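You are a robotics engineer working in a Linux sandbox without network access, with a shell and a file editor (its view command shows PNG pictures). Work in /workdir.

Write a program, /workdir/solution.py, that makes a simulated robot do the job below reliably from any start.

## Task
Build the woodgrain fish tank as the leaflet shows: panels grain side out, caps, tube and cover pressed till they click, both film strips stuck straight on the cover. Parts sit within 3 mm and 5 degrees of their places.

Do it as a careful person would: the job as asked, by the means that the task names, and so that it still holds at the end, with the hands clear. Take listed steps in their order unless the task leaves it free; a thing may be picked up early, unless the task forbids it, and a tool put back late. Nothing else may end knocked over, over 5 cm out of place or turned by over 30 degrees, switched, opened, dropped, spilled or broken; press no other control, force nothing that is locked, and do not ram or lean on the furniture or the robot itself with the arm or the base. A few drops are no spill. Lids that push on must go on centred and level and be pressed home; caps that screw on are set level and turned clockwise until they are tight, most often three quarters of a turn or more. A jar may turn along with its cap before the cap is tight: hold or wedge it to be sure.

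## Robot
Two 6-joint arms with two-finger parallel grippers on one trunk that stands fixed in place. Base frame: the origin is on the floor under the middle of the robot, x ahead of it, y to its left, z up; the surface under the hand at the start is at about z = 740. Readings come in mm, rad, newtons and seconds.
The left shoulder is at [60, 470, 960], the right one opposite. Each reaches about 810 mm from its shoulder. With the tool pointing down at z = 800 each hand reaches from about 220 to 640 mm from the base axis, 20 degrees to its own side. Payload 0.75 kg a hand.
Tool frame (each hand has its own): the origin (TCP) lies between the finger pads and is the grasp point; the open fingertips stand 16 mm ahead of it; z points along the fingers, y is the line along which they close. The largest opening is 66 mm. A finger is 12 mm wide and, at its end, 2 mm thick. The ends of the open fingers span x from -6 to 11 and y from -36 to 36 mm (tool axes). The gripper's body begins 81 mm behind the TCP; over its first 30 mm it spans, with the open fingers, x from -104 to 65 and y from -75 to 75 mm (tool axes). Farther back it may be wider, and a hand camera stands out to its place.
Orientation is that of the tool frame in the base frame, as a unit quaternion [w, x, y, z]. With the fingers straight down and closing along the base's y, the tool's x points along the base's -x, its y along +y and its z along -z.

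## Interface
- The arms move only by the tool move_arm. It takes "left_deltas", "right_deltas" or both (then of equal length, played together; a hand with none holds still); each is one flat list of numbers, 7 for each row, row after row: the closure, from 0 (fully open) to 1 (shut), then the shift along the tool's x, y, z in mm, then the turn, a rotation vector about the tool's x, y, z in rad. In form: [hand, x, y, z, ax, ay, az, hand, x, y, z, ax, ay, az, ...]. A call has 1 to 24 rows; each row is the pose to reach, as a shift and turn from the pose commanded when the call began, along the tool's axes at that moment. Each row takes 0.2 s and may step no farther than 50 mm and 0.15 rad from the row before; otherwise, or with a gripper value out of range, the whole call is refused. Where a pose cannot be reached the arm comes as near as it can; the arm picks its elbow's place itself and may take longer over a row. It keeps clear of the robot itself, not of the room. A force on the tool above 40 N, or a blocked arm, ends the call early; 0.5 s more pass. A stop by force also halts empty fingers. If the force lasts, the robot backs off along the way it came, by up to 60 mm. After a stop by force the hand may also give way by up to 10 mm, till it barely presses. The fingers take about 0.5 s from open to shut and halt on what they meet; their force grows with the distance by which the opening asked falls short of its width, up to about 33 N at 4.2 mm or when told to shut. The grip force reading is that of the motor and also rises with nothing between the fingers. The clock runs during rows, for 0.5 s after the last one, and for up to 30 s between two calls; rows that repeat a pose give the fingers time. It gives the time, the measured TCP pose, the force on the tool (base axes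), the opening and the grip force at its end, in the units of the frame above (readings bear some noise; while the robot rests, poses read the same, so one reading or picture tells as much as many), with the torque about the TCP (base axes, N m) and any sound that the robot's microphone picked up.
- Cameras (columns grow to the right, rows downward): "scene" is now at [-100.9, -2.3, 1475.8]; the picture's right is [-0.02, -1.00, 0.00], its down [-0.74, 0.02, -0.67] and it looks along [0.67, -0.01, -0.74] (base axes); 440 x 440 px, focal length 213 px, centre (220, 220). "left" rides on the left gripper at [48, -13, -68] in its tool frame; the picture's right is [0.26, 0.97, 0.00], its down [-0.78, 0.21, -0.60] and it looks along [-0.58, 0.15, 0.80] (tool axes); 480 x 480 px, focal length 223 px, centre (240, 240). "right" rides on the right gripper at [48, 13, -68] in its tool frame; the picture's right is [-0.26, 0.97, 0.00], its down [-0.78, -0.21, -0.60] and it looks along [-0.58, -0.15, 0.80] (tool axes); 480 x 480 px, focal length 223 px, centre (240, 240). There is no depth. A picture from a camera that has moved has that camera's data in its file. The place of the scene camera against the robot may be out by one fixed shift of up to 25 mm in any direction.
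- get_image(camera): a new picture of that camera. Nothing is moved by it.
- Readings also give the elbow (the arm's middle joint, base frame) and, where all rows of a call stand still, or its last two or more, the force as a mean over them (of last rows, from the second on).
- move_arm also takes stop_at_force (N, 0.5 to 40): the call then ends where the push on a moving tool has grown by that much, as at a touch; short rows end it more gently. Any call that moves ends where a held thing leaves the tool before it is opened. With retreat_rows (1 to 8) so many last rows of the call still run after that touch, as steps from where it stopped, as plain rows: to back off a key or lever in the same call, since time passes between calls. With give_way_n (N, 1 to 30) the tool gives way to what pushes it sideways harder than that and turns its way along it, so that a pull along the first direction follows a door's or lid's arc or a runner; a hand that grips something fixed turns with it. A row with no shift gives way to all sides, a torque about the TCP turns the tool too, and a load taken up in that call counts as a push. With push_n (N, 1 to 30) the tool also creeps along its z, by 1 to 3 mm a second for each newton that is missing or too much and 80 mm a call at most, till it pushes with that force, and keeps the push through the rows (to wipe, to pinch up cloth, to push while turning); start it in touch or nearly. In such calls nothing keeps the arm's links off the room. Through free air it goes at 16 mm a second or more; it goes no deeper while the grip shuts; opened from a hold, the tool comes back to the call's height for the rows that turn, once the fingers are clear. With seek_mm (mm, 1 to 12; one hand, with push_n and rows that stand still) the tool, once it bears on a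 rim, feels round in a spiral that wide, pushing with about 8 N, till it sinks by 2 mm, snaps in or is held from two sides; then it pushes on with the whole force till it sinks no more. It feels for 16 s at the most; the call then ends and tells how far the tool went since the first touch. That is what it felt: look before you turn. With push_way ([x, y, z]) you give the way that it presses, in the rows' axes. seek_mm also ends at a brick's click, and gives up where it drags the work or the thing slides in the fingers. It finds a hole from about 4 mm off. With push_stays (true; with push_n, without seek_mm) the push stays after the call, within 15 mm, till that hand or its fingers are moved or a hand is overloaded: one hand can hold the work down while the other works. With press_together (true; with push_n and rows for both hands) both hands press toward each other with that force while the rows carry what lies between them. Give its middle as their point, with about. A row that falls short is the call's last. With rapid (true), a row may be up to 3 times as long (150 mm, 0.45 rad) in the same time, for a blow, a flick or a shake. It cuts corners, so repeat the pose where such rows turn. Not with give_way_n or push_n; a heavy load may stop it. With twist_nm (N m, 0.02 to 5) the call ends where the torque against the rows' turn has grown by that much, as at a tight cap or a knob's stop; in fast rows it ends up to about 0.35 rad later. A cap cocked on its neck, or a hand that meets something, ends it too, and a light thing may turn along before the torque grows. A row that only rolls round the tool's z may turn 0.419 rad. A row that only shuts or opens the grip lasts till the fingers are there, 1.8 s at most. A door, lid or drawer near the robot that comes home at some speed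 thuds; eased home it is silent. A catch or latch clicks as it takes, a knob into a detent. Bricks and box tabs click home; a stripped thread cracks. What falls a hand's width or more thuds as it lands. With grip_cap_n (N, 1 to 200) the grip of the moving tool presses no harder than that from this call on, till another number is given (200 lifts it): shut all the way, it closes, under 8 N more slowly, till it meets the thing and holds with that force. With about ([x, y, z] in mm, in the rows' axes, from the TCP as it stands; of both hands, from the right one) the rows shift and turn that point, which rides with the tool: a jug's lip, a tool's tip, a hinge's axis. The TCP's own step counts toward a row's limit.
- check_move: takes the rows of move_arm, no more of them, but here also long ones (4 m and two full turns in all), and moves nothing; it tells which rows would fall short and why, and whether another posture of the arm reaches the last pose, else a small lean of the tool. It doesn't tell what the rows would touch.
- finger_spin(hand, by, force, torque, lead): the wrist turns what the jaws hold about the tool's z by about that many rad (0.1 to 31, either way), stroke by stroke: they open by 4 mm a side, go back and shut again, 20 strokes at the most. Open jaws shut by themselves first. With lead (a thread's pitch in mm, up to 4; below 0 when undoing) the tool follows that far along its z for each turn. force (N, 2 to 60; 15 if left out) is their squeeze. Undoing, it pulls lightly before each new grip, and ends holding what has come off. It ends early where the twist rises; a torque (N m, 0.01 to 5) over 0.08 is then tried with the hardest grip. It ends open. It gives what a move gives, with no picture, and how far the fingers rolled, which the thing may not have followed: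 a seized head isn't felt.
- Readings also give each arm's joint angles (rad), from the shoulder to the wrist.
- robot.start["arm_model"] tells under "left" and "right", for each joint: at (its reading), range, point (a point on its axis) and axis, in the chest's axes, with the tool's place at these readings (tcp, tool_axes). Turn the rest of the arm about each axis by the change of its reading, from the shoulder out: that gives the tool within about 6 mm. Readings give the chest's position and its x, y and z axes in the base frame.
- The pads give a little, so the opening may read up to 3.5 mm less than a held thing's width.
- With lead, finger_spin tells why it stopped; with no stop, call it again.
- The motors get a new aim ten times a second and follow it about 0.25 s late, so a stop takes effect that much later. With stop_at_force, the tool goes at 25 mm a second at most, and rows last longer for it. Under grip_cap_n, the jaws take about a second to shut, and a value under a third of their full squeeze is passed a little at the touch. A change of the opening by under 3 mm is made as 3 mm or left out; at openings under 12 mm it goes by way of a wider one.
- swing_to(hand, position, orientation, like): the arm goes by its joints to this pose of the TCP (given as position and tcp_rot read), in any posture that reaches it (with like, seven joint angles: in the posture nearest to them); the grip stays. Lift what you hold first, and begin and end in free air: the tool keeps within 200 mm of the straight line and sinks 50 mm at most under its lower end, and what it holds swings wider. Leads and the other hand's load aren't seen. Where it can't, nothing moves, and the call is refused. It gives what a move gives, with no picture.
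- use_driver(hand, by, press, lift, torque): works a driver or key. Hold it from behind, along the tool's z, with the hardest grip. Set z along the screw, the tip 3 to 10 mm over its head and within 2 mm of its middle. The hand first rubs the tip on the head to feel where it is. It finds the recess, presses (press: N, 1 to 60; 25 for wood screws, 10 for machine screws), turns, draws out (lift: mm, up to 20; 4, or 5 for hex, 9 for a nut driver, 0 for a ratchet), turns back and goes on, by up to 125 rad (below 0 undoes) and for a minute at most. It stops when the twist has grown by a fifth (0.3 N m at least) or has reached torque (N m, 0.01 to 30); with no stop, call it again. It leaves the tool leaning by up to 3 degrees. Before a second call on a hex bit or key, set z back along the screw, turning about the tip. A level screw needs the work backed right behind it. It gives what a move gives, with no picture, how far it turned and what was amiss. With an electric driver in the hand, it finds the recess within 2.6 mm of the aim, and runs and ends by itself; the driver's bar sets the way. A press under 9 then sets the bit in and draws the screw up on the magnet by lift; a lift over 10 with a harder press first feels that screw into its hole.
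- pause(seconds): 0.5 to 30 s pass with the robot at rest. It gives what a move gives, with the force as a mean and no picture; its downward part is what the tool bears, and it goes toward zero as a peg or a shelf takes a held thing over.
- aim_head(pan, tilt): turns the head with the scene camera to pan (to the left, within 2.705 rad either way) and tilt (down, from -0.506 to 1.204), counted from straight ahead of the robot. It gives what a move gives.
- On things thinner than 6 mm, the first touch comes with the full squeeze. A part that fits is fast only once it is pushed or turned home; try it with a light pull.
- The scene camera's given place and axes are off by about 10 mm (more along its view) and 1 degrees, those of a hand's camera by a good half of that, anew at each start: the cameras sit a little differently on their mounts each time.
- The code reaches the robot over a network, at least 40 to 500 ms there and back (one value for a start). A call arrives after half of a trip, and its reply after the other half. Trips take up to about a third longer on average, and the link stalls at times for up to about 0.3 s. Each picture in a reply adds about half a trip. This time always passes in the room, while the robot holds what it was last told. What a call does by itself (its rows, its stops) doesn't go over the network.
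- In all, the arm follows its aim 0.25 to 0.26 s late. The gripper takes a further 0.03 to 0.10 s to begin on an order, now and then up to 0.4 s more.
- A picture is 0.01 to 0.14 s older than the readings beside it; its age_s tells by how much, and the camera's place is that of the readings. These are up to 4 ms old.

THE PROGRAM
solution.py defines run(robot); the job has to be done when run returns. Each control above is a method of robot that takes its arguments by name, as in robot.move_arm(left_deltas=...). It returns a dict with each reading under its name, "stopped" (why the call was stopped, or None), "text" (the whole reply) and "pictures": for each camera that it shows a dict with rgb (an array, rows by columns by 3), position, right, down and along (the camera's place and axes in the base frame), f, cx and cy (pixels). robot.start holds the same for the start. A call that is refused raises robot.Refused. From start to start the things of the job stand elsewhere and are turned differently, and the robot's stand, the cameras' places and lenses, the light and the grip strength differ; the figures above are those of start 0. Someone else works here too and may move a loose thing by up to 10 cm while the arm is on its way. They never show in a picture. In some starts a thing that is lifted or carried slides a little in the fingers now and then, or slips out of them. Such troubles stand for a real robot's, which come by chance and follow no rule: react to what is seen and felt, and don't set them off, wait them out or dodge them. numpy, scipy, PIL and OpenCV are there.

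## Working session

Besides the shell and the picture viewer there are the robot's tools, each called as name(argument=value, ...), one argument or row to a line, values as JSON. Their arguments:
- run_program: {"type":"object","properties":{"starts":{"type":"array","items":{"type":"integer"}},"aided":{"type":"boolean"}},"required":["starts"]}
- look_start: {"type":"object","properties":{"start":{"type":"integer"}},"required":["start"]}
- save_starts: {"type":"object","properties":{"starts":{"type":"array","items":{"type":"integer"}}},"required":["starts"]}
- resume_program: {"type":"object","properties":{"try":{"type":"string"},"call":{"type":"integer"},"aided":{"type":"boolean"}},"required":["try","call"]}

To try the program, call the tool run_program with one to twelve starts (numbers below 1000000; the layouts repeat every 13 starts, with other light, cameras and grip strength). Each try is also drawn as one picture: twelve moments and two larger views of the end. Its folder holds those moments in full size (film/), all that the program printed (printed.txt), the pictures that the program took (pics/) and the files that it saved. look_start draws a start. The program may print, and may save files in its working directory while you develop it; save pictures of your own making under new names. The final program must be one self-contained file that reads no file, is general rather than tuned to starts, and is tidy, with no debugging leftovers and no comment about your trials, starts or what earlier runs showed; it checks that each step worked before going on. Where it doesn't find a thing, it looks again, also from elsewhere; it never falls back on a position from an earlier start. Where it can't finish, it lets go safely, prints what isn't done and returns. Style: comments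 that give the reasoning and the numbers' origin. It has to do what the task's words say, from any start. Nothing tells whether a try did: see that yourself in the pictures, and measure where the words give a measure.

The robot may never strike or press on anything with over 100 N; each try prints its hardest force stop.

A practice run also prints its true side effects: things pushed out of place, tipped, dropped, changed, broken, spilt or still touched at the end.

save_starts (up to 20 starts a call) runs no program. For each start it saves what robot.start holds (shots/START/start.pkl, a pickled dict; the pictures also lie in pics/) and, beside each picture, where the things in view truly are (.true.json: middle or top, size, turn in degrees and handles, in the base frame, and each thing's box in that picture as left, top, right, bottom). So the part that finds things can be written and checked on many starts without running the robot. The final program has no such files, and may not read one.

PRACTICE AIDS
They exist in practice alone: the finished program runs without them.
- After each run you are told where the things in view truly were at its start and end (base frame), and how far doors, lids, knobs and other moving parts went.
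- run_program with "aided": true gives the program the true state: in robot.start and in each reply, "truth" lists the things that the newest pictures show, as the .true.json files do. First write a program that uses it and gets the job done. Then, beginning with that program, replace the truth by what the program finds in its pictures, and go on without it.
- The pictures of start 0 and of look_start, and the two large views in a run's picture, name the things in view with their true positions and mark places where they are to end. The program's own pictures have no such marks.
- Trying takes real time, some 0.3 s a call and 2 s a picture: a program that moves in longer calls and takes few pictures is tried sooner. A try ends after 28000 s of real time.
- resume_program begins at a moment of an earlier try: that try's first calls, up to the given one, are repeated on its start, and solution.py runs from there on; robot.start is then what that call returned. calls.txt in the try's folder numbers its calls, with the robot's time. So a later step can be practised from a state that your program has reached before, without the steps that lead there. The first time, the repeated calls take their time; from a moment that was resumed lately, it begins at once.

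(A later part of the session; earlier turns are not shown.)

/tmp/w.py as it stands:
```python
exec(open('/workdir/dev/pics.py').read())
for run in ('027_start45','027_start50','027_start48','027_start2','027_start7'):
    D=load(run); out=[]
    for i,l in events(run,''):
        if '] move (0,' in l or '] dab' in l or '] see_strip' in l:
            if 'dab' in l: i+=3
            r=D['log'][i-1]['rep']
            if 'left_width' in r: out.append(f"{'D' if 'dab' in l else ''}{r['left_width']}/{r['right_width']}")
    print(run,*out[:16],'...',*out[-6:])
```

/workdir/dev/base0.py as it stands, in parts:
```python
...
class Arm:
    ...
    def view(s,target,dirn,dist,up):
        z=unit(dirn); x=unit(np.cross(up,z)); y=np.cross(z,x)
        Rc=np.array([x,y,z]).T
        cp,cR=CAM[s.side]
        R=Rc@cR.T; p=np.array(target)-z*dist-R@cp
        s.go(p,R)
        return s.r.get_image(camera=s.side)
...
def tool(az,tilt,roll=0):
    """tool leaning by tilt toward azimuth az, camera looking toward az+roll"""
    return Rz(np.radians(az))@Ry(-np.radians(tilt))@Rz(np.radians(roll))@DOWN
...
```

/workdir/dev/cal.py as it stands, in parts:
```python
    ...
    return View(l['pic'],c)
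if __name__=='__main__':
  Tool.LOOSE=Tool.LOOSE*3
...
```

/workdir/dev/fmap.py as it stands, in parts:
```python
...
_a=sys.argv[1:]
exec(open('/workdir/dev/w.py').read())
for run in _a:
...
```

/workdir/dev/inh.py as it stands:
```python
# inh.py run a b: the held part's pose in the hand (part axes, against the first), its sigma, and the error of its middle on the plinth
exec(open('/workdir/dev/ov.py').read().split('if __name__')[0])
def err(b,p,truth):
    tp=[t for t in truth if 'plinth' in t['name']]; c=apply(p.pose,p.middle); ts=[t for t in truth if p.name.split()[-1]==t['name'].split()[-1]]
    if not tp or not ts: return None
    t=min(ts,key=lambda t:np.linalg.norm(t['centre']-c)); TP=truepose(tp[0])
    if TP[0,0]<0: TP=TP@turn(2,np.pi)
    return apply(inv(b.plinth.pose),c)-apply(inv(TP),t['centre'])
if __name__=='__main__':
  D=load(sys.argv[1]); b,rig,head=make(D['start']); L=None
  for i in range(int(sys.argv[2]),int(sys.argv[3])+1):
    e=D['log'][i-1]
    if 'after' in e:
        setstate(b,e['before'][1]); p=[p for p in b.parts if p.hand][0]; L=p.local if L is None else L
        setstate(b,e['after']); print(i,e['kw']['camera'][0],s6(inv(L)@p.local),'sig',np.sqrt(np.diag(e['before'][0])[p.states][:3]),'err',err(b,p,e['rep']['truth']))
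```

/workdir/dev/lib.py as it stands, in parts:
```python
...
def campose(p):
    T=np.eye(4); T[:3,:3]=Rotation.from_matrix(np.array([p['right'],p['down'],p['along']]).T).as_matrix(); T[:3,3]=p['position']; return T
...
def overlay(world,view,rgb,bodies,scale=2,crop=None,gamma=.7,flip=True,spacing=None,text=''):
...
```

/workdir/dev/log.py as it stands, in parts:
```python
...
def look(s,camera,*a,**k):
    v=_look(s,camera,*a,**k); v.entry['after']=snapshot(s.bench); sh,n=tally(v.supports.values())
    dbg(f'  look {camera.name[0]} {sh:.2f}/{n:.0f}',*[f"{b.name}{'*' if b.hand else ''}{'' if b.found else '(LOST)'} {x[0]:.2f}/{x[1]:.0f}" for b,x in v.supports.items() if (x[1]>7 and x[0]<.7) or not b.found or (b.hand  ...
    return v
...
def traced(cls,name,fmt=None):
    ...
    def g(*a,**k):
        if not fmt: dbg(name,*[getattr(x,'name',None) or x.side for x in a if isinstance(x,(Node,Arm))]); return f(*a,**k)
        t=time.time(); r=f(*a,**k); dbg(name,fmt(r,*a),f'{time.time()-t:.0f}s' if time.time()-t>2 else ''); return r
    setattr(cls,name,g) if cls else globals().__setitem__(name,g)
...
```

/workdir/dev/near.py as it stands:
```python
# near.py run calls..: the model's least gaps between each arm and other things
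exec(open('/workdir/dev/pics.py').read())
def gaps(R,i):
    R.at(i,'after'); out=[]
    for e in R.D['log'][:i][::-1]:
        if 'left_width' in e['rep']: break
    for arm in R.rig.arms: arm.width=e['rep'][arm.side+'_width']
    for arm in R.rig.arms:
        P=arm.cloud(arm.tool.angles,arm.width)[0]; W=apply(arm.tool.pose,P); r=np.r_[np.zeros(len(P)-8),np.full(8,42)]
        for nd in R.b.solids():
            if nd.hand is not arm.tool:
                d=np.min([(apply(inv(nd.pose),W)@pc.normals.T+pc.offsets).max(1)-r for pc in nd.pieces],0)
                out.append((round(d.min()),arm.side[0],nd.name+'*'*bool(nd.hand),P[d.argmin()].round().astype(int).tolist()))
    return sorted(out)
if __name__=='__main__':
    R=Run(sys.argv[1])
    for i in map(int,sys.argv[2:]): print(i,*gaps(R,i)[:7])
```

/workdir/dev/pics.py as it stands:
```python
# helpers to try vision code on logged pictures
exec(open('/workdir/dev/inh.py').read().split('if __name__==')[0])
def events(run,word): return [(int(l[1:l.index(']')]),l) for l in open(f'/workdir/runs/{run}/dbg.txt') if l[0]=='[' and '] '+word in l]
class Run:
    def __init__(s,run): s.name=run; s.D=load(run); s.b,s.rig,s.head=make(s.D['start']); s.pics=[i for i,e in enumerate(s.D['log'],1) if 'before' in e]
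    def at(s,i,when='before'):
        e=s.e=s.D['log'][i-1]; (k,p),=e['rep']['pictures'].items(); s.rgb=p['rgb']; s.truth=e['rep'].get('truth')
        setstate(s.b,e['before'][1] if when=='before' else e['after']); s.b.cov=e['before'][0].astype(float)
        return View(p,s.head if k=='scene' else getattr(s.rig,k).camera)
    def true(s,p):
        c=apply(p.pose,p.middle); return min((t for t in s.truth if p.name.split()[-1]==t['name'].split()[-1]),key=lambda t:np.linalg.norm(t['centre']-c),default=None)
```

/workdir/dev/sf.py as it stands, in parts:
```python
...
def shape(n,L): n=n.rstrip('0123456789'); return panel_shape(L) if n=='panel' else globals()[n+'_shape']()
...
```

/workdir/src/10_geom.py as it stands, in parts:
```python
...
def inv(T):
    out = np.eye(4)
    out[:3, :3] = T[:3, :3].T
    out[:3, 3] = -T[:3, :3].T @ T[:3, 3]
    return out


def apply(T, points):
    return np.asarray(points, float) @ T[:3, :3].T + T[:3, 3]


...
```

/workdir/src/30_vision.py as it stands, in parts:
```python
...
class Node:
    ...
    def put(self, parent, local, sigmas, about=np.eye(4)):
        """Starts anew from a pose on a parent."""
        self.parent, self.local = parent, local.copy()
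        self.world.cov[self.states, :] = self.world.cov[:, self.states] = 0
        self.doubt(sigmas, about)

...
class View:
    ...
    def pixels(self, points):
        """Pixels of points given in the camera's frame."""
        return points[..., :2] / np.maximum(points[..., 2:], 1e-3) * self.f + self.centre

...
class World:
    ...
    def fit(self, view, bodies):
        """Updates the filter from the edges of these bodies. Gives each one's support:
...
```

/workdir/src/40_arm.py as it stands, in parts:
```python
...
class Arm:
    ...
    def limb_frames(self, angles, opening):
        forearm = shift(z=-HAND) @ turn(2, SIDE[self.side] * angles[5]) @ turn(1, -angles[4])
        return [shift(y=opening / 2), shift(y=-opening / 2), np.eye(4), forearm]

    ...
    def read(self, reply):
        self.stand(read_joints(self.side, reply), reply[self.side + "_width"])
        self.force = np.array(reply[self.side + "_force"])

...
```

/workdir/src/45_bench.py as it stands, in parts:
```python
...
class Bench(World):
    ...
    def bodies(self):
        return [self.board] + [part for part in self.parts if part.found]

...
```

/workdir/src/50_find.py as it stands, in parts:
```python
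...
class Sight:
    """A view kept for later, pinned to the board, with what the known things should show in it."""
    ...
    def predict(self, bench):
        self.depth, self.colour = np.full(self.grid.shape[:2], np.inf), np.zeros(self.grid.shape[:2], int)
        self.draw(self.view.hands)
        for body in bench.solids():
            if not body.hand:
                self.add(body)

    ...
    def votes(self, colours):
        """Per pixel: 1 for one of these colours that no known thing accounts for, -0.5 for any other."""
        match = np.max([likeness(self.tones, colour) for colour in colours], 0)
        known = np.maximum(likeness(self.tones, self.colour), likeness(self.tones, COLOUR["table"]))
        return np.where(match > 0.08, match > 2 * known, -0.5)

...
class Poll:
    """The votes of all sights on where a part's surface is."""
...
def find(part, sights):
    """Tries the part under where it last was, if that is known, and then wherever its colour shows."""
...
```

run_program(
  starts=[118,119,120,121,122,123,124,125],
  aided=true,
)

```text
start 118: the program ran to its end; ended at 1505 s after 714 calls; force stops 0; side effects: none; picture: runs/038_start118/film.png
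truly, at the start (base frame, mm): fish tank plinth middle [548.0, 47.0, 777.0], turned -89.0 degrees; long woodgrain panel middle [440.0, 326.0, 777.0], turned -89.0 degrees; long woodgrain panel middle [478.0, 326.0, 777.0], turned -89.0 degrees; short woodgrain panel middle [364.0, 325.0, 777.0], turned -89.0 degrees; short woodgrain panel middle [402.0, 326.0, 777.0], turned -89.0 degrees; small clear tank middle [582.0, 317.0, 809.0], turned -89.0 degrees; small tank hood middle [630.0, -256.0, 764.0], turned -10.0 degrees; small woodgrain film strip middle [358.0, 45.0, 772.0], turned -89.0 degrees; small woodgrain film strip middle [413.0, 46.0, 772.0], turned -89.0 degrees; corner cap middle [366.0, -59.0, 758.0], turned -95.0 degrees; corner cap middle [419.0, -128.0, 758.0], turned 9.0 degrees; corner cap middle [455.0, -133.0, 758.0], turned -104.0 degrees; corner cap middle [580.0, -110.0, 758.0], turned 71.0 degrees; lamp tube middle [386.0, -255.0, 768.0], turned -89.0 degrees; light cover middle [467.0, -334.0, 764.0], turned -88.0 degrees; waxed film block middle [385.0, 45.0, 761.0], turned -89.0 degrees
truly, at the end (base frame, mm): fish tank plinth middle [522.0, 14.0, 777.0], turned -87.0 degrees; long woodgrain panel middle [588.0, 19.0, 777.0], turned 93.0 degrees; long woodgrain panel middle [455.0, 10.0, 777.0], turned -87.0 degrees; short woodgrain panel middle [527.0, -93.0, 777.0], turned 3.0 degrees; small clear tank middle [523.0, 14.0, 817.0], turned -87.0 degrees; small tank hood middle [524.0, 13.0, 887.0], turned -87.0 degrees; small woodgrain film strip middle [564.0, 15.0, 912.0], turned -86.0 degrees; small woodgrain film strip middle [536.0, 16.0, 900.0], turned -87.0 degrees; corner cap middle [460.0, -97.0, 807.0], turned 4.0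 degrees; light cover middle [553.0, 15.0, 896.0], turned -86.0 degrees; wooden panel stand middle [421.0, 326.0, 758.0], turned -90.0 degrees; wooden tube rest middle [388.0, -255.0, 761.0], turned -89.0 degrees
The fish tank is built.
calls 714 pics 185 real 2028 in calls 1487

start 119: the program ran to its end; ended at 365 s after 156 calls; force stops 0; side effects: none; picture: runs/038_start119/film.png
truly, at the start (base frame, mm): fish tank plinth middle [500.0, 50.0, 777.0], turned -90.0 degrees; long woodgrain panel middle [394.0, 330.0, 777.0], turned -90.0 degrees; long woodgrain panel middle [432.0, 330.0, 777.0], turned -90.0 degrees; short woodgrain panel middle [318.0, 330.0, 777.0], turned -90.0 degrees; short woodgrain panel middle [356.0, 330.0, 777.0], turned -90.0 degrees; small clear tank middle [537.0, 320.0, 809.0], turned -90.0 degrees; small tank hood middle [540.0, -250.0, 764.0], turned -90.0 degrees; small woodgrain film strip middle [310.0, 50.0, 772.0], turned -90.0 degrees; small woodgrain film strip middle [365.0, 50.0, 772.0], turned -90.0 degrees; corner cap middle [366.0, 191.0, 758.0], turned 52.0 degrees; corner cap middle [359.0, -83.0, 758.0], turned 98.0 degrees; corner cap middle [415.0, -102.0, 758.0], turned -90.0 degrees; corner cap middle [364.0, -127.0, 758.0], turned 159.0 degrees; lamp tube middle [335.0, -250.0, 768.0], turned -90.0 degrees; light cover middle [417.0, -250.0, 764.0], turned -90.0 degrees; waxed film block middle [338.0, 50.0, 761.0], turned -90.0 degrees
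truly, at the end (base frame, mm): fish tank plinth middle [485.0, 43.0, 777.0], turned -89.0 degrees; long woodgrain panel middle [551.0, 45.0, 777.0], turned 91.0 degrees; long woodgrain panel middle [417.0, 41.0, 777.0], turned -89.0 degrees; short woodgrain panel middle [488.0, -64.0, 777.0], turned 1.0 degrees; short woodgrain panel middle [420.0, 283.0, 769.0], turned -135.0 degrees; small clear tank middle [537.0, 320.0, 809.0], turned -90.0 degrees; small tank hood middle [540.0, -250.0, 764.0], turned -90.0 degrees; small woodgrain film strip middle [310.0, 50.0, 772.0], turned -90.0 degrees; small woodgrain film strip middle [365.0, 50.0, 772.0], turned -90.0 degrees; corner cap middle [359.0, -83.0, 758.0], turned 98.0 degrees; corner cap middle [415.0, -102.0, 758.0], turned -90.0 degrees; corner cap middle [364.0, -127.0, 758.0], turned 159.0 degrees; lamp tube middle [335.0, -250.0, 768.0], turned -90.0 degrees; light cover middle [417.0, -250.0, 764.0], turned -90.0 degrees; wooden panel stand middle [378.0, 330.0, 758.0], turned -90.0 degrees; wooden tube rest middle [335.0, -250.0, 761.0], turned -90.0 degrees
Gave up: no hand can take it there. Not done: the left panel, the back left cap, the back right cap, the front left cap, the front right cap, making room for the film, the tank, the hood, the tube, the cover, laying the film strip on the top, pressing the film strip on the top, laying the film strip on the slope, pressing the film strip on the slope.
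calls 156 pics 50 real 2064 in calls 284

start 120: the program ran to its end; ended at 1475 s after 668 calls; force stops 0; side effects: none; picture: runs/038_start120/film.png
truly, at the start (base frame, mm): fish tank plinth middle [546.0, 25.0, 777.0], turned -81.0 degrees; long woodgrain panel middle [444.0, 280.0, 777.0], turned -90.0 degrees; long woodgrain panel middle [482.0, 280.0, 777.0], turned -90.0 degrees; short woodgrain panel middle [368.0, 280.0, 777.0], turned -90.0 degrees; short woodgrain panel middle [406.0, 280.0, 777.0], turned -90.0 degrees; small clear tank middle [587.0, 270.0, 809.0], turned -90.0 degrees; small tank hood middle [676.0, -338.0, 763.0], turned -94.0 degrees; small woodgrain film strip middle [360.0, 0.0, 772.0], turned -90.0 degrees; small woodgrain film strip middle [415.0, 0.0, 772.0], turned -90.0 degrees; corner cap middle [384.0, 86.0, 758.0], turned -150.0 degrees; corner cap middle [561.0, -138.0, 758.0], turned 163.0 degrees; corner cap middle [519.0, -217.0, 758.0], turned 96.0 degrees; corner cap middle [592.0, -173.0, 758.0], turned 12.0 degrees; lamp tube middle [385.0, -300.0, 768.0], turned -90.0 degrees; light cover middle [467.0, -300.0, 764.0], turned -90.0 degrees; waxed film block middle [388.0, 0.0, 761.0], turned -90.0 degrees
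truly, at the end (base frame, mm): fish tank plinth middle [519.0, -10.0, 777.0], turned -94.0 degrees; long woodgrain panel middle [452.0, -4.0, 777.0], turned -94.0 degrees; short woodgrain panel middle [528.0, 97.0, 777.0], turned 176.0 degrees; short woodgrain panel middle [511.0, -117.0, 777.0], turned -4.0 degrees; small clear tank middle [520.0, -11.0, 817.0], turned -94.0 degrees; small tank hood middle [520.0, -12.0, 887.0], turned -94.0 degrees; small woodgrain film strip middle [561.0, -16.0, 912.0], turned -94.0 degrees; small woodgrain film strip middle [533.0, -13.0, 901.0], turned -94.0 degrees; corner cap middle [460.0, 102.0, 807.0], turned 147.0 degrees; corner cap middle [444.0, -112.0, 807.0], turned 89.0 degrees; light cover middle [550.0, -14.0, 896.0], turned -94.0 degrees; wooden tube rest middle [388.0, -300.0, 761.0], turned -90.0 degrees; wooden panel stand middle [422.0, 280.0, 758.0], turned -89.0 degrees
The fish tank is built.
calls 668 pics 174 real 1971 in calls 1463

start 121: the program ran to its end; ended at 426 s after 162 calls; force stops 0; side effects: none; picture: runs/038_start121/film.png
truly, at the start (base frame, mm): fish tank plinth middle [534.0, 95.0, 777.0], turned -90.0 degrees; long woodgrain panel middle [394.0, 380.0, 777.0], turned -90.0 degrees; long woodgrain panel middle [432.0, 380.0, 777.0], turned -90.0 degrees; short woodgrain panel middle [318.0, 380.0, 777.0], turned -90.0 degrees; short woodgrain panel middle [356.0, 380.0, 777.0], turned -90.0 degrees; small clear tank middle [537.0, 370.0, 809.0], turned -90.0 degrees; small tank hood middle [589.0, -282.0, 764.0], turned -117.0 degrees; small woodgrain film strip middle [310.0, 100.0, 772.0], turned -90.0 degrees; small woodgrain film strip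 middle [365.0, 100.0, 772.0], turned -90.0 degrees; corner cap middle [336.0, 9.0, 758.0], turned -164.0 degrees; corner cap middle [550.0, -68.0, 758.0], turned 78.0 degrees; corner cap middle [587.0, -45.0, 758.0], turned -172.0 degrees; corner cap middle [433.0, -65.0, 758.0], turned -135.0 degrees; lamp tube middle [335.0, -200.0, 768.0], turned -90.0 degrees; light cover middle [417.0, -200.0, 764.0], turned -90.0 degrees; waxed film block middle [338.0, 100.0, 761.0], turned -90.0 degrees
truly, at the end (base frame, mm): fish tank plinth middle [482.0, 94.0, 777.0], turned -87.0 degrees; long woodgrain panel middle [548.0, 98.0, 777.0], turned 93.0 degrees; long woodgrain panel middle [415.0, 90.0, 777.0], turned -87.0 degrees; short woodgrain panel middle [458.0, 402.0, 760.0], turned -90.0 degrees; small clear tank middle [537.0, 370.0, 809.0], turned -90.0 degrees; small tank hood middle [589.0, -282.0, 764.0], turned -117.0 degrees; small woodgrain film strip middle [310.0, 100.0, 772.0], turned -90.0 degrees; small woodgrain film strip middle [365.0, 100.0, 772.0], turned -90.0 degrees; corner cap middle [433.0, -65.0, 758.0], turned -135.0 degrees; lamp tube middle [335.0, -200.0, 768.0], turned -90.0 degrees; light cover middle [417.0, -200.0, 764.0], turned -90.0 degrees; wooden panel stand middle [375.0, 380.0, 758.0], turned -90.0 degrees; wooden tube rest middle [335.0, -200.0, 761.0], turned -90.0 degrees; folded teal t-shirt middle [479.0, -669.0, 769.0], turned -89.0 degrees; folded teal t-shirt middle [496.0, -664.0, 749.0], turned -91.0 degrees
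Gave up: no hand can take it there. Not done: the left panel, the back left cap, the back right cap, the front left cap, the front right cap, making room for the film, the tank, the hood, the tube, the cover, laying the film strip on the top, pressing the film strip on the top, laying the film strip on the slope, pressing the film strip on the slope.
calls 162 pics 51 real 2135 in calls 308

start 122: the program ran to its end; ended at 1544 s after 625 calls; force stops 0; side effects: none; picture: runs/038_start122/film.png
truly, at the start (base frame, mm): fish tank plinth middle [483.0, 122.0, 777.0], turned -84.0 degrees; long woodgrain panel middle [394.0, 380.0, 777.0], turned -90.0 degrees; long woodgrain panel middle [432.0, 380.0, 777.0], turned -90.0 degrees; short woodgrain panel middle [318.0, 380.0, 777.0], turned -90.0 degrees; short woodgrain panel middle [356.0, 380.0, 777.0], turned -90.0 degrees; small clear tank middle [537.0, 370.0, 809.0], turned -90.0 degrees; small tank hood middle [599.0, -252.0, 764.0], turned 179.0 degrees; small woodgrain film strip middle [310.0, 100.0, 772.0], turned -90.0 degrees; small woodgrain film strip middle [365.0, 100.0, 772.0], turned -90.0 degrees; corner cap middle [323.0, -89.0, 758.0], turned 101.0 degrees; corner cap middle [588.0, -48.0, 758.0], turned 33.0 degrees; corner cap middle [605.0, -101.0, 758.0], turned -17.0 degrees; corner cap middle [633.0, -131.0, 748.0], turned -104.0 degrees; lamp tube middle [335.0, -200.0, 768.0], turned -90.0 degrees; light cover middle [417.0, -200.0, 764.0], turned -90.0 degrees; waxed film block middle [338.0, 100.0, 761.0], turned -90.0 degrees
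truly, at the end (base frame, mm): fish tank plinth middle [479.0, 88.0, 777.0], turned -90.0 degrees; long woodgrain panel middle [412.0, 89.0, 777.0], turned -90.0 degrees; short woodgrain panel middle [479.0, 195.0, 777.0], turned 180.0 degrees; small clear tank middle [478.0, 89.0, 817.0], turned -90.0 degrees; small tank hood middle [479.0, 90.0, 887.0], turned -90.0 degrees; small woodgrain film strip middle [310.0, 100.0, 772.0], turned -90.0 degrees; small woodgrain film strip middle [365.0, 100.0, 772.0], turned -90.0 degrees; corner cap middle [547.0, 196.0, 807.0], turned -158.0 degrees; lamp tube middle [493.0, -156.0, 757.0], turned 94.0 degrees; light cover middle [417.0, -200.0, 764.0], turned -90.0 degrees; wooden panel stand middle [373.0, 381.0, 758.0], turned -90.0 degrees; wooden tube rest middle [332.0, -200.0, 761.0], turned -90.0 degrees; folded teal t-shirt middle [479.0, -669.0, 769.0], turned -89.0 degrees; folded teal t-shirt middle [496.0, -664.0, 749.0], turned -91.0 degrees
Gave up: a part isn't in sight. Not done: the tube, the cover, laying the film strip on the top, pressing the film strip on the top, laying the film strip on the slope, pressing the film strip on the slope.
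calls 625 pics 212 real 2270 in calls 1177

start 123: the program ran to its end; ended at 455 s after 196 calls; force stops 0; side effects: none; picture: runs/038_start123/film.png
truly, at the start (base frame, mm): fish tank plinth middle [545.0, 19.0, 777.0], turned -85.0 degrees; long woodgrain panel middle [444.0, 280.0, 777.0], turned -90.0 degrees; long woodgrain panel middle [482.0, 280.0, 777.0], turned -90.0 degrees; short woodgrain panel middle [368.0, 280.0, 777.0], turned -90.0 degrees; short woodgrain panel middle [406.0, 280.0, 777.0], turned -90.0 degrees; small clear tank middle [587.0, 270.0, 809.0], turned -90.0 degrees; small tank hood middle [627.0, -358.0, 764.0], turned 102.0 degrees; small woodgrain film strip middle [360.0, 0.0, 772.0], turned -90.0 degrees; small woodgrain film strip middle [415.0, 0.0, 772.0], turned -90.0 degrees; corner cap middle [327.0, -169.0, 758.0], turned -146.0 degrees; corner cap middle [559.0, -188.0, 758.0], turned -172.0 degrees; corner cap middle [492.0, -154.0, 758.0], turned 127.0 degrees; corner cap middle [618.0, -175.0, 758.0], turned -91.0 degrees; lamp tube middle [385.0, -300.0, 768.0], turned -90.0 degrees; light cover middle [467.0, -300.0, 764.0], turned -90.0 degrees; waxed film block middle [388.0, 0.0, 761.0], turned -90.0 degrees
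truly, at the end (base frame, mm): fish tank plinth middle [520.0, -21.0, 777.0], turned -93.0 degrees; long woodgrain panel middle [587.0, -24.0, 777.0], turned 87.0 degrees; long woodgrain panel middle [453.0, -17.0, 777.0], turned -93.0 degrees; short woodgrain panel middle [515.0, -128.0, 777.0], turned -3.0 degrees; short woodgrain panel middle [447.0, 236.0, 769.0], turned -129.0 degrees; small clear tank middle [587.0, 270.0, 809.0], turned -90.0 degrees; small tank hood middle [627.0, -358.0, 764.0], turned 102.0 degrees; small woodgrain film strip middle [360.0, 0.0, 772.0], turned -90.0 degrees; small woodgrain film strip middle [415.0, 0.0, 772.0], turned -90.0 degrees; corner cap middle [327.0, -169.0, 758.0], turned -146.0 degrees; lamp tube middle [385.0, -300.0, 768.0], turned -90.0 degrees; light cover middle [467.0, -300.0, 764.0], turned -90.0 degrees; wooden tube rest middle [385.0, -300.0, 761.0], turned -90.0 degrees; wooden panel stand middle [426.0, 280.0, 758.0], turned -90.0 degrees
Gave up: no hand can take it there. Not done: the left panel, the back left cap, the back right cap, the front left cap, the front right cap, making room for the film, the tank, the hood, the tube, the cover, laying the film strip on the top, pressing the film strip on the top, laying the film strip on the slope, pressing the film strip on the slope.
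calls 196 pics 63 real 1762 in calls 363

start 124: the program ran to its end; ended at 747 s after 233 calls; force stops 0; side effects: none; picture: runs/038_start124/film.png
truly, at the start (base frame, mm): fish tank plinth middle [531.0, 50.0, 777.0], turned -94.0 degrees; long woodgrain panel middle [394.0, 330.0, 777.0], turned -90.0 degrees; long woodgrain panel middle [432.0, 330.0, 777.0], turned -90.0 degrees; short woodgrain panel middle [318.0, 330.0, 777.0], turned -90.0 degrees; short woodgrain panel middle [356.0, 330.0, 777.0], turned -90.0 degrees; small clear tank middle [537.0, 320.0, 809.0], turned -90.0 degrees; small tank hood middle [572.0, -307.0, 764.0], turned -83.0 degrees; small woodgrain film strip middle [310.0, 50.0, 772.0], turned -90.0 degrees; small woodgrain film strip middle [365.0, 50.0, 772.0], turned -90.0 degrees; corner cap middle [276.0, -162.0, 758.0], turned -51.0 degrees; corner cap middle [478.0, -156.0, 758.0], turned 42.0 degrees; corner cap middle [544.0, -163.0, 758.0], turned 115.0 degrees; corner cap middle [501.0, -98.0, 758.0], turned -176.0 degrees; lamp tube middle [335.0, -250.0, 768.0], turned -90.0 degrees; light cover middle [417.0, -250.0, 764.0], turned -90.0 degrees; wooden tube rest middle [335.0, -250.0, 761.0], turned -90.0 degrees
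truly, at the end (base frame, mm): fish tank plinth middle [482.0, 42.0, 777.0], turned -87.0 degrees; long woodgrain panel middle [410.0, 236.0, 769.0], turned -69.0 degrees; long woodgrain panel middle [433.0, 331.0, 777.0], turned -89.0 degrees; short woodgrain panel middle [319.0, 330.0, 777.0], turned -90.0 degrees; short woodgrain panel middle [355.0, 330.0, 777.0], turned -90.0 degrees; small clear tank middle [537.0, 320.0, 809.0], turned -90.0 degrees; small tank hood middle [572.0, -307.0, 764.0], turned -83.0 degrees; small woodgrain film strip middle [310.0, 50.0, 772.0], turned -90.0 degrees; small woodgrain film strip middle [365.0, 50.0, 772.0], turned -90.0 degrees; corner cap middle [276.0, -162.0, 758.0], turned -51.0 degrees; corner cap middle [478.0, -156.0, 758.0], turned 42.0 degrees; lamp tube middle [335.0, -250.0, 768.0], turned -90.0 degrees; light cover middle [417.0, -250.0, 764.0], turned -90.0 degrees; wooden panel stand middle [376.0, 330.0, 758.0], turned -90.0 degrees; wooden tube rest middle [335.0, -250.0, 761.0], turned -90.0 degrees; folded teal t-shirt middle [479.0, -719.0, 769.0], turned -89.0 degrees
Gave up: no hand can take it there. Not done: the back panel, the front panel, the right panel, the left panel, the back left cap, the back right cap, the front left cap, the front right cap, making room for the film, the tank, the hood, the tube, the cover, laying the film strip on the top, pressing the film strip on the top, laying the film strip on the slope, pressing the film strip on the slope.
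calls 233 pics 95 real 1685 in calls 466

start 125: the program ran to its end; ended at 1303 s after 517 calls; force stops 0; side effects: none; picture: runs/038_start125/film.png
truly, at the start (base frame, mm): fish tank plinth middle [565.0, 31.0, 777.0], turned 88.0 degrees; long woodgrain panel middle [444.0, 330.0, 777.0], turned -90.0 degrees; long woodgrain panel middle [482.0, 330.0, 777.0], turned -90.0 degrees; short woodgrain panel middle [368.0, 330.0, 777.0], turned -90.0 degrees; short woodgrain panel middle [406.0, 330.0, 777.0], turned -90.0 degrees; small clear tank middle [587.0, 320.0, 809.0], turned -90.0 degrees; small tank hood middle [612.0, -297.0, 764.0], turned -96.0 degrees; small woodgrain film strip middle [360.0, 50.0, 772.0], turned -90.0 degrees; small woodgrain film strip middle [415.0, 50.0, 772.0], turned -90.0 degrees; corner cap middle [373.0, -40.0, 758.0], turned -10.0 degrees; corner cap middle [415.0, -102.0, 758.0], turned -90.0 degrees; corner cap middle [615.0, -139.0, 758.0], turned 172.0 degrees; corner cap middle [576.0, -116.0, 758.0], turned 153.0 degrees; lamp tube middle [385.0, -250.0, 768.0], turned -90.0 degrees; light cover middle [467.0, -250.0, 764.0], turned -90.0 degrees; wooden tube rest middle [385.0, -250.0, 761.0], turned -90.0 degrees
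truly, at the end (base frame, mm): fish tank plinth middle [521.0, 38.0, 777.0], turned 90.0 degrees; long woodgrain panel middle [588.0, 38.0, 777.0], turned 90.0 degrees; long woodgrain panel middle [454.0, 38.0, 777.0], turned -90.0 degrees; short woodgrain panel middle [520.0, 144.0, 777.0], turned -180.0 degrees; short woodgrain panel middle [521.0, -69.0, 777.0], turned 0.0 degrees; small clear tank middle [530.0, 216.0, 844.0], turned -60.0 degrees; small tank hood middle [612.0, -297.0, 764.0], turned -96.0 degrees; small woodgrain film strip middle [360.0, 50.0, 772.0], turned -90.0 degrees; small woodgrain film strip middle [415.0, 50.0, 772.0], turned -90.0 degrees; lamp tube middle [385.0, -250.0, 768.0], turned -90.0 degrees; light cover middle [467.0, -250.0, 764.0], turned -90.0 degrees; wooden panel stand middle [423.0, 331.0, 758.0], turned -90.0 degrees; wooden tube rest middle [385.0, -250.0, 761.0], turned -90.0 degrees; folded teal t-shirt middle [529.0, -719.0, 769.0], turned -89.0 degrees
Gave up: a part isn't in sight. Not done: the tank, the hood, the tube, the cover, laying the film strip on the top, pressing the film strip on the top, laying the film strip on the slope, pressing the film strip on the slope.
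calls 517 pics 180 real 1985 in calls 1024
```

```bash
cd /workdir; for s in 118 119 120 121 122 123 124 125; do echo "== $s"; grep -h "DROP\|find \(long\|short\|tube\|tank\|hood\|cover\)\|TROUBLE\|hand_over" runs/038_start$s/dbg.txt | awk -F']' '{n=substr($1,2)+0} n>45' | sed 's/  */ /g' | cut -c1-90 | uniq | head -24; done
```

```text
== 118
[74] TROUBLE the long panel won't go home
[76] hand_over
[85] hand_over
[122] DROP long panel [480. 325.2 836.3]
[122] TROUBLE stopped on the way
[138] find long panel True [-12. 281. 8. 1. -9. -0.] 
[172] hand_over
[455] DROP tube [ 386.9 -256.9 800.5]
[455] TROUBLE stopped on the way
[471] find tube True [-108. -300. 19. 0. -0. 1.] 
[508] DROP cover [ 553.8 -163.5 951.2]
[508] TROUBLE stopped on the way
[522] find cover True [ 46. -271. -1. 0. -1. 13.] 6s
== 119
[102] hand_over
[140] DROP short panel [411.1 258. 919.5]
[140] TROUBLE stopped on the way
[156] find short panel True [ 196. -197. -20. 6. -47. 1.] 16s
[156] TROUBLE no hand can take it there
== 120
[53] hand_over
[120] hand_over
[162] DROP short panel [361.4 284.8 838.1]
[162] TROUBLE stopped on the way
[178] find short panel True [-129. 281. 13. 0. -4. 0.] 
[217] TROUBLE the cap needed a closer look
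[287] find hood True [ 180. -338. -2. -0. 7. -4.] 
[384] DROP hood [ 664.4 -331.5 890.2]
[384] TROUBLE stopped on the way
[401] find hood True [ 177. -339. -1. -0. 7. -4.] 
[475] DROP cover [ 500.4 -226.5 952.6]
[475] TROUBLE stopped on the way
[489] find cover True [ -41. -289. -0. 0. 0. -0.] 5s
== 121
[108] DROP short panel [450. 370.4 963.4]
[108] TROUBLE stopped on the way
[123] find short panel True [ 18. 302. -2. 48. -1. -173.] 13s
[153] TROUBLE no room round the short panel
[159] TROUBLE no room round the short panel
[162] TROUBLE no hand can take it there
== 122
[142] DROP short panel [303.4 384.3 838.2]
[142] TROUBLE stopped on the way
[157] find short panel True [-128. 281. 17. -1. -0. 1.] 
[358] DROP tank [522.9 377.5 878.8]
[358] TROUBLE stopped on the way
[374] find tank True [ 86. 274. -1. 0. -0. 1.] 
[446] DROP tube [497.9 10.5 940.7]
[446] TROUBLE stopped on the way
[462] find tube False [ 59. -96. 191. 2. 12. 50.] 45s
[480] find tube False [ 59. -96. 191. 2. 12. 50.] 63s
[480] TROUBLE a part isn't in sight
[491] find tube False [ 59. -96. 191. 2. 12. 50.] 34s
[509] find tube False [ 59. -96. 191. 2. 12. 50.] 43s
[509] TROUBLE a part isn't in sight
[520] find tube False [ 59. -96. 191. 2. 12. 50.] 24s
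[538] find tube False [ 59. -96. 191. 2. 12. 50.] 38s
[538] TROUBLE a part isn't in sight
[549] find tube False [ 59. -96. 191. 2. 12. 50.] 19s
[567] find tube False [ 59. -96. 191. 2. 12. 50.] 21s
[567] TROUBLE a part isn't in sight
[578] find tube False [ 59. -96. 191. 2. 12. 50.] 13s
[596] find tube False [ 59. -96. 191. 2. 12. 50.] 21s
[596] TROUBLE a part isn't in sight
[607] find tube False [ 59. -96. 191. 2. 12. 50.] 14s
== 123
[49] hand_over
[115] hand_over
[162] DROP short panel [447.7 223. 929.8]
[162] TROUBLE stopped on the way
[178] find short panel False [-41. 217. 160. -10. -9. -27.] 46s
[196] find short panel True [ 200. -146. 13. -164. -3. -70.] 65s
[196] TROUBLE no hand can take it there
== 124
[55] DROP long panel [477. 259.2 926.7]
[55] TROUBLE stopped on the way
[70] find long panel False [ 34. 205. 159. -9. -6. -39.] 47s
[88] find long panel False [ 34. 205. 159. -9. -6. -39.] 33s
[88] TROUBLE no hand can take it there
[99] find long panel False [ 34. 205. 159. -9. -6. -39.] 19s
[117] find long panel False [ 34. 205. 159. -9. -6. -39.] 42s
[117] TROUBLE no hand can take it there
[128] find long panel False [ 34. 205. 159. -9. -6. -39.] 27s
[146] find long panel False [ 34. 205. 159. -9. -6. -39.] 63s
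[146] TROUBLE no hand can take it there
[157] find long panel False [ 34. 205. 159. -9. -6. -39.] 35s
[175] find long panel False [ 34. 205. 159. -9. -6. -39.] 61s
[175] TROUBLE no hand can take it there
[186] find long panel False [ 34. 205. 159. -9. -6. -39.] 54s
[204] find long panel False [ 34. 205. 159. -9. -6. -39.] 66s
[204] TROUBLE no hand can take it there
[215] find long panel False [ 34. 205. 159. -9. -6. -39.] 44s
[233] find long panel False [ 34. 205. 159. -9. -6. -39.] 74s
[233] TROUBLE no hand can take it there
== 125
[81] DROP long panel [472.3 331. 837.5]
[81] TROUBLE stopped on the way
[97] find long panel True [-12. 281. 8. 0. -10. -0.] 
[131] hand_over
[270] TROUBLE the cap needed a closer look
[338] DROP tank [533.9 96.7 906.5]
[338] TROUBLE stopped on the way
[354] find tank False [45. 48. 97. 1. 1. -0.] 30s
[372] find tank False [45. 48. 97. 1. 1. -0.] 55s
[372] TROUBLE a part isn't in sight
[383] find tank False [45. 48. 97. 1. 1. -0.] 40s
[401] find tank False [45. 48. 97. 1. 1. -0.] 52s
[401] TROUBLE a part isn't in sight
[412] find tank False [45. 48. 97. 1. 1. -0.] 38s
[430] find tank False [45. 48. 97. 1. 1. -0.] 55s
[430] TROUBLE a part isn't in sight
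[441] find tank False [45. 48. 97. 1. 1. -0.] 43s
[459] find tank False [45. 48. 97. 1. 1. -0.] 54s
[459] TROUBLE a part isn't in sight
[470] find tank False [45. 48. 97. 1. 1. -0.] 32s
[488] find tank False [45. 48. 97. 1. 1. -0.] 40s
[488] TROUBLE a part isn't in sight
[499] find tank False [45. 48. 97. 1. 1. -0.] 25s
[517] find tank False [45. 48. 97. 1. 1. -0.] 37s
```

```bash
cd /workdir && cat > /tmp/look.py <<'E'
# crops of logged pictures round a true point: look.py run x y z half calls...
exec(open('/workdir/dev/pics.py').read())
R=Run(sys.argv[1]); X=np.array(list(map(float,sys.argv[2:5]))); h=int(sys.argv[5]); ims=[]
for i in map(int,sys.argv[6:]):
    v=R.at(i,'after'); (k,p),=R.e['rep']['pictures'].items()
    u=v.pixels(apply(inv(campose(p)),X)); u=u if k=='scene' else v.size-1-u
    ims.append(overlay(R.b,v,p['rgb'],[],250/(2*h),(*u,2*h),gamma=1,flip=k!='scene',text=f'{sys.argv[1][-3:]} {i} {k[0]}')[:250,:250])
cv2.imwrite(f'/tmp/row_{sys.argv[1][-3:]}.png',np.hstack(ims))
E
for s in 119 121 122 123 124 125; do grep -A40 "DROP" runs/038_start$s/dbg.txt | grep "DROP\|  look" | awk '{printf "%s%s ",$1,($2=="DROP")?"DROP":$3}'; echo; done
```

```text
[140]DROP [144]s [147]l [149]l [153]r [155]r 
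[108]DROP [112]s [115]l [117]l [120]r [122]r [125]l [131]l [135]l [137]r [139]l [140]r [142]r [145]r [149]r [153]l [159]l 
[142]DROP [146]s [149]l [151]l [154]r [156]r [159]l [161]l [166]l [169]l [171]r [173]l [174]r [177]r [180]r [184]r [188]l [194]l [358]DROP [362]s [365]l [367]l [371]r [373]r [376]l [383]l [385]l [387]r [389]l [390]r [392]r [395]r [399]r [403]r [410]r [413]r [416]l [418]r [419]l [446]DROP [450]s [453]l [455]l [459]r [461]r [464]l [466]l [468]l [470]l [473]r [475]r [477]r [479]r [481]s [483]l [485]l [488]r [490]r [493]l [495]l [497]l [499]l [502]r [504]r [506]r [508]r [510]s [512]l [514]l [517]r 
[162]DROP [166]s [169]l [171]l [175]r [177]r [180]l [182]l [184]l [186]l [189]r [191]r [193]r [195]r 
[55]DROP [59]s [62]l [64]l [67]r [69]r [72]l [74]l [76]l [78]l [81]r [83]r [85]r [87]r [89]s [91]l [93]l [96]r [98]r [101]l [103]l [105]l [107]l [110]r [112]r [114]r [116]r 
[81]DROP [86]s [89]l [91]l [94]r [96]r [99]l [105]l [107]l [109]r [111]l [112]r [114]r [117]r [121]r [126]l [131]l [338]DROP [342]s [345]l [347]l [351]r [353]r [356]l [358]l [360]l [362]l [365]r [367]r [369]r [371]r [373]s [375]l [377]l [380]r [382]r [385]l [387]l [389]l [391]l [394]r [396]r [398]r [400]r [402]s [404]l [406]l [409]r 
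```

```bash
cd /workdir && python /tmp/look.py 038_start119 420 283 769 80 144 147 149 153 155; python /tmp/look.py 038_start121 458 402 760 80 112 115 117 125 131;  python /tmp/look.py 038_start122 493 -156 757 80 450 453 459 461 475; python /tmp/look.py 038_start124 410 236 769 110 59 62 64 72 74; python /tmp/look.py 038_start125 530 216 844 140 342 345 347 356 360; python -c "
import cv2,numpy as np
cv2.imwrite('/workdir/v/a.png',np.vstack([cv2.imread(f'/tmp/row_{s}.png') for s in (119,121,122,124,125)]))"
```

```text
(no output)
```

View /workdir/v/a.png

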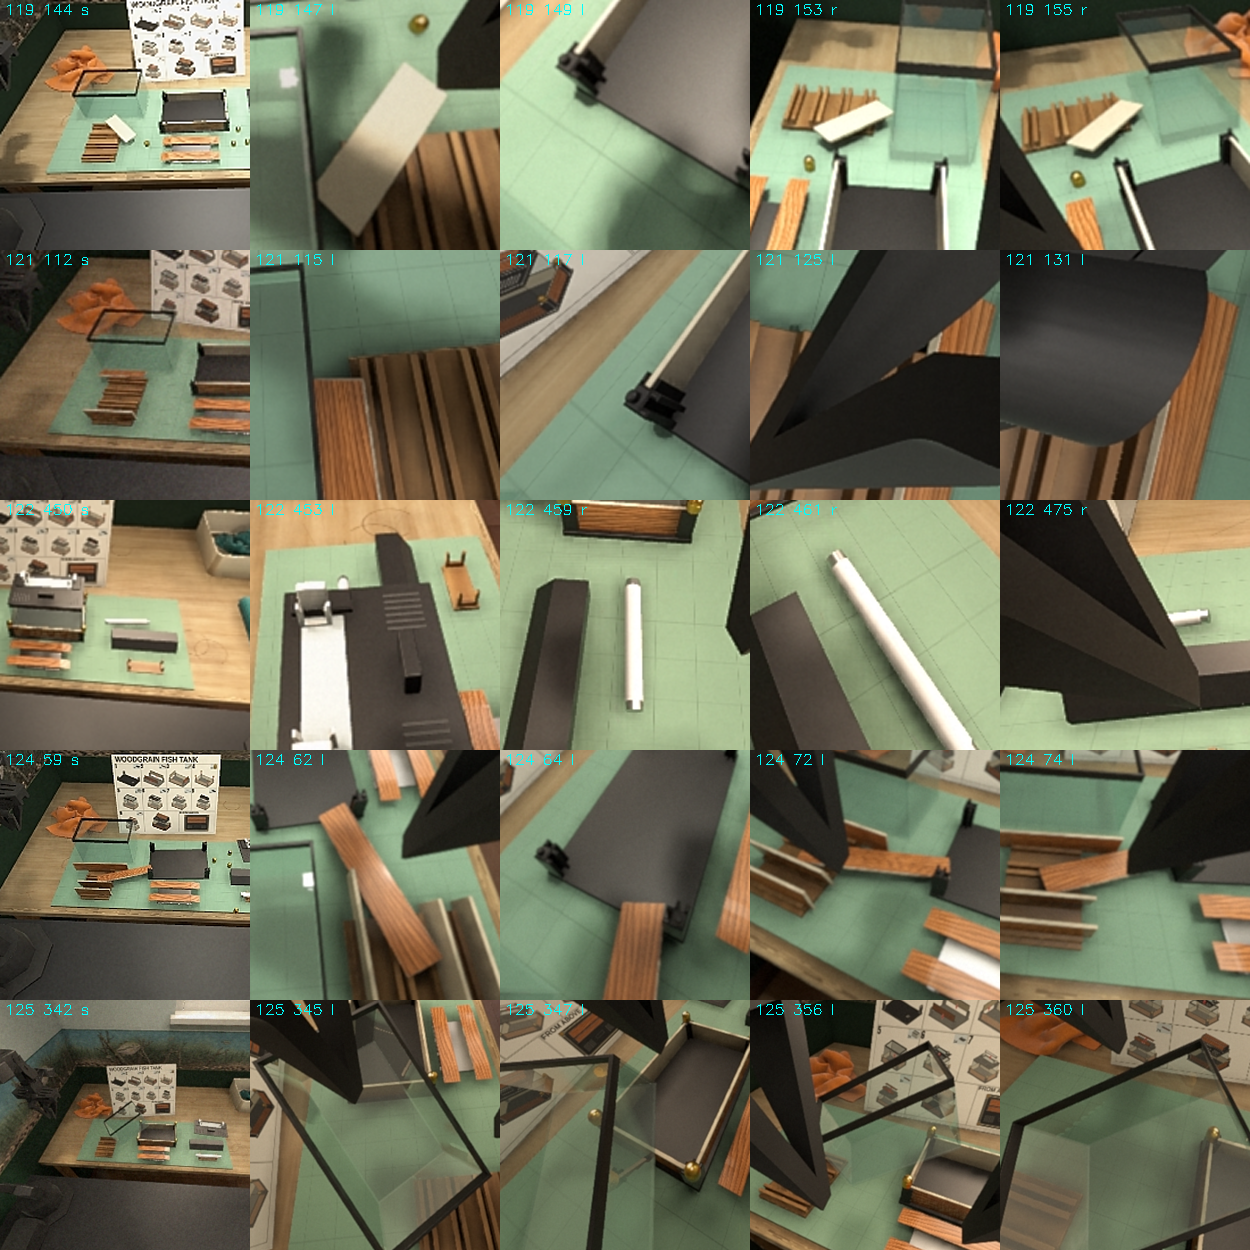

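```bash
cd /workdir && cat > dev/refind.py <<'E'
# refind.py run first last name [v]: repeats a search on the logged pictures first..last
exec(open('/workdir/dev/w.py').read())
def setup(run,a,z,name):
    R=Run(run); b=R.b; kept=[]
    for i in [p for p in R.pics if a<=p<=z]:
        v=R.at(i,'after')
        if i==max(p for p in R.pics if p<=z): R.at(i); b.fit(v,b.bodies())
        for arm in R.rig.arms:
            w=next(e['rep'][arm.side+'_width'] for e in R.D['log'][:i][::-1] if 'left_width' in e['rep'])
            for limb,fr in zip(arm.limbs,arm.limb_frames(arm.tool.joints,w)): limb.local=fr
        s=Sight(b,v); s.rgb=R.rgb; kept.append((s,s.view.camera.local))
    sights=[s for s,_ in kept]
    for s,l in kept: s.view.camera.put(b.board,l,[1,1,1,.1,.1,.1])
    for s in sights: s.predict(b)
    return R,sights,next(p for p in b.parts if name in p.name and not p.found)
if __name__=='__main__':
    run,a,z,name=sys.argv[1],int(sys.argv[2]),int(sys.argv[3]),sys.argv[4]
    R,sights,part=setup(run,a,z,name); b=R.b
    _tp=try_poses;_t=tally;Q=[]
    def tally(s): r=_t(s); Q.append(r); return r
    def try_poses(part,poses,*a):
        Q.clear(); t=time.time(); r=_tp(part,poses,*a); P=Poll(part,sights)
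        print(len(poses),r,apply(poses[0],part.middle).round(),f'votes {P.at(apply(poses[0],P.points)).mean():.2f}',' '.join(f'{a[0]:.2f},{c[0]:.2f}/{c[1]:.0f}' for a,c in sorted(zip(Q[::2],Q[1::2]),key=lambda x:-x[0][0])[:3]),f'{time.time()-t:.0f}s'); return r
    if len(sys.argv)>5:
        P=Poll(part,sights); row=[]
        for s,v in P.votes.items():
            im=cv2.resize(s.rgb[...,::-1],v.shape[::-1]).astype(float); im[v>0]=im[v>0]*.3+[180,0,180]; im[v==0]=im[v==0]*.6+[100,50,0]; row.append(cv2.resize(im.clip(0,255).astype(np.uint8),(240,240)))
        cv2.imwrite(f'/tmp/row_{run[-3:]}.png',np.hstack(row[:5]))
    t=time.time(); find(part,sights); tr=[t for t in R.truth or [] if name.split()[-1] in t['name']]
    B=np.array([t['centre'] for e in R.D['log'] for t in e['rep'].get('truth') or [] if 'stand' in t['name']][0])-[-68,280,9]
    print(run[-3:],part.found,apply(part.local,part.middle).round(),'x',part.local[:3,0],'y',part.local[:3,1],'true',[((t['centre']-B).astype(int).tolist(),t['tilt']) for t in tr if t['tilt']>6 or len(tr)==1],f'{time.time()-t:.0f}s')
E
cat > /tmp/rf.sh <<'E'
cd /workdir
( python dev/refind.py 038_start119 144 155 short v; python dev/refind.py 038_start121 112 122 short v; python dev/refind.py 038_start122 450 461 tube v ) > /tmp/o1 2>&1 &
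( python dev/refind.py 038_start123 166 177 short v;  python dev/refind.py 038_start124 59 69 long v; python dev/refind.py 038_start125 342 353 tank v ) > /tmp/o2 2>&1; wait; cat /tmp/o1 /tmp/o2
python -c "
import cv2,numpy as np
cv2.imwrite('/workdir/v/a.png',np.vstack([cv2.imread(f'/tmp/row_{s}.png') for s in (119,122,124,125)]))"
E
bash /tmp/rf.sh
```

```text
1 False [-29. 209.  43.] votes 0.11 0.25,0.27/90 0s
2 True [ 194. -201.    1.] votes 1.89 0.88,0.81/16 0.06,0.07/98 0s
119 True [ 191. -198.   -3.] x [ 0.1 -0.   1. ] y [-0.  1.  0.] true [([-25, 233, 20], 90)] 1s
1 False [  5. 277.  28.] votes 0.87 0.19,0.35/69 0s
9 False [236. 408.  -7.] votes 2.12 1.00,0.00/0 0.23,0.26/27 0.16,0.19/26 1s
9 False [236. 417.  -7.] votes 2.09 0.21,0.37/27 0.16,0.19/26 0.13,0.21/33 1s
8 False [239. 414.  -4.] votes 2.04 1.00,0.00/0 0.23,0.26/27 0.21,0.27/30 1s
2 False [242.  72.  -7.] votes 1.86 0.95,0.97/35 0.17,0.23/57 0s
12 True [ 12. 305.  14.] votes 2.87 0.66,0.87/79 0.60,0.77/88 0.56,0.58/79 3s
121 True [ 12. 303.  14.] x [-0.7 -0.  -0.8] y [ 0. -1.  0.] true [([13, 302, 11], 119)] 9s
1 False [ 59. -96. 145.] votes -1.43 0.08,0.15/89 0s
1 False [209. 156.  -1.] votes 2.45 0.54,0.59/79 0s
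1 False [209. 144.  -1.] votes 2.50 0.53,0.59/80 0s
1 False [212. 108.  -1.] votes 1.96 0.50,0.49/72 0s
1 False [209. 159.  -1.] votes 2.49 0.56,0.61/80 0s
12 False [ 38. -46. 120.] votes -0.01 0.00,0.00/0 0.00,0.00/0 0.00,0.00/0 1s
12 False [203. 143.   7.] votes 2.52 0.53,0.56/81 0.53,0.55/84 0.52,0.55/84 3s
12 False [206. 148.   2.] votes 2.49 0.52,0.56/82 0.52,0.58/84 0.52,0.53/86 3s
122 False [ 59. -96. 191.] x [ 0.6  0.8 -0.2] y [-0.8  0.6  0.1] true [([48, -256, 8], 61)] 14s
1 False [-43. 221.  44.] votes 1.46 0.22,0.40/102 0s
2 False [ 242. -159.   -7.] votes 1.78 0.97,0.94/48 0.77,0.75/56 0s
2 False [ 242. -153.   -7.] votes 1.75 0.98,0.98/48 0.80,0.75/59 0s
9 False [197. 471.  -7.] votes 1.41 0.50,1.00/1 0.16,0.29/21 0.14,0.00/2 1s
8 False [245. 483.  -7.] votes 1.41 1.00,0.00/0 0.16,0.23/13 0.07,0.11/28 1s
12 False [-50. 242.  20.] votes 3.48 0.53,0.71/112 0.41,0.55/101 0.37,0.48/108 3s
12 True [ 218. -159.   12.] votes 3.36 0.85,0.92/60 0.78,0.79/29 0.62,0.68/25 2s
123 True [ 228. -157.    3.] x [ 0.5 -0.   0.9] y [-0.1  1.   0.1] true [([-48, 236, 20], 90)] 13s
1 False [ 33. 209.  29.] votes -0.94 0.02,0.03/157 0s
2 False [227. 152.  -7.] votes 1.95 0.96,0.97/32 0.00,0.00/113 0s
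6 False [248. 418.  -4.] votes 1.99 1.00,1.00/1 0.20,0.00/2 0.14,0.32/69 1s
2 False [-23. 182.   2.] votes 1.81 0.44,0.65/105 0.12,0.31/119 1s
2 False [227. 145.  -7.] votes 1.96 0.97,1.00/32 0.07,0.13/91 0s
12 False [-19. 203.  13.] votes 1.75 0.47,0.57/132 0.35,0.36/98 0.24,0.30/155 3s
12 False [218. 105.  -1.] votes 3.34 1.00,0.00/0 0.96,0.97/76 0.94,0.86/7 3s
12 False [214. 443.  32.] votes 2.67 0.29,0.25/4 0.25,0.25/4 0.16,0.41/17 1s
124 False [ 32. 209. 179.] x [ 0.8 -0.6  0.2] y [ 0.6  0.8 -0.1] true [([-35, 186, 20], 101)] 16s
1 False [ 46.  47. 103.] votes -1.03 0.02,0.05/299 0s
4 False [400. 231.  51.] votes 0.02 0.00,0.00/0 0.00,0.00/0 0.00,0.00/0 0s
4 False [405.  86.  51.] votes 0.00 0.00,0.00/0 0.00,0.00/0 0.00,0.00/0 0s
4 False [387. 209.  51.] votes 0.03 0.00,0.00/0 0.00,0.00/0 0.00,0.00/0 0s
5 False [365.  -5.  51.] votes -0.01 0.00,0.00/0 0.00,0.00/0 0.00,0.00/0 1s
12 False [ 59.  72. 139.] votes 0.29 0.44,0.45/291 0.39,0.55/86 0.23,0.27/149 4s
12 False [387. 251. 104.] votes 0.20 0.00,0.00/0 0.00,0.00/0 0.00,0.00/0 1s
12 False [354.  88.  48.] votes 0.23 0.00,0.00/0 0.00,0.00/0 0.00,0.00/0 1s
125 False [ 46.  47. 157.] x [ 1. -0. -0.] y [0. 1. 0.] true [([35, 166, 95], 23)] 13s
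```

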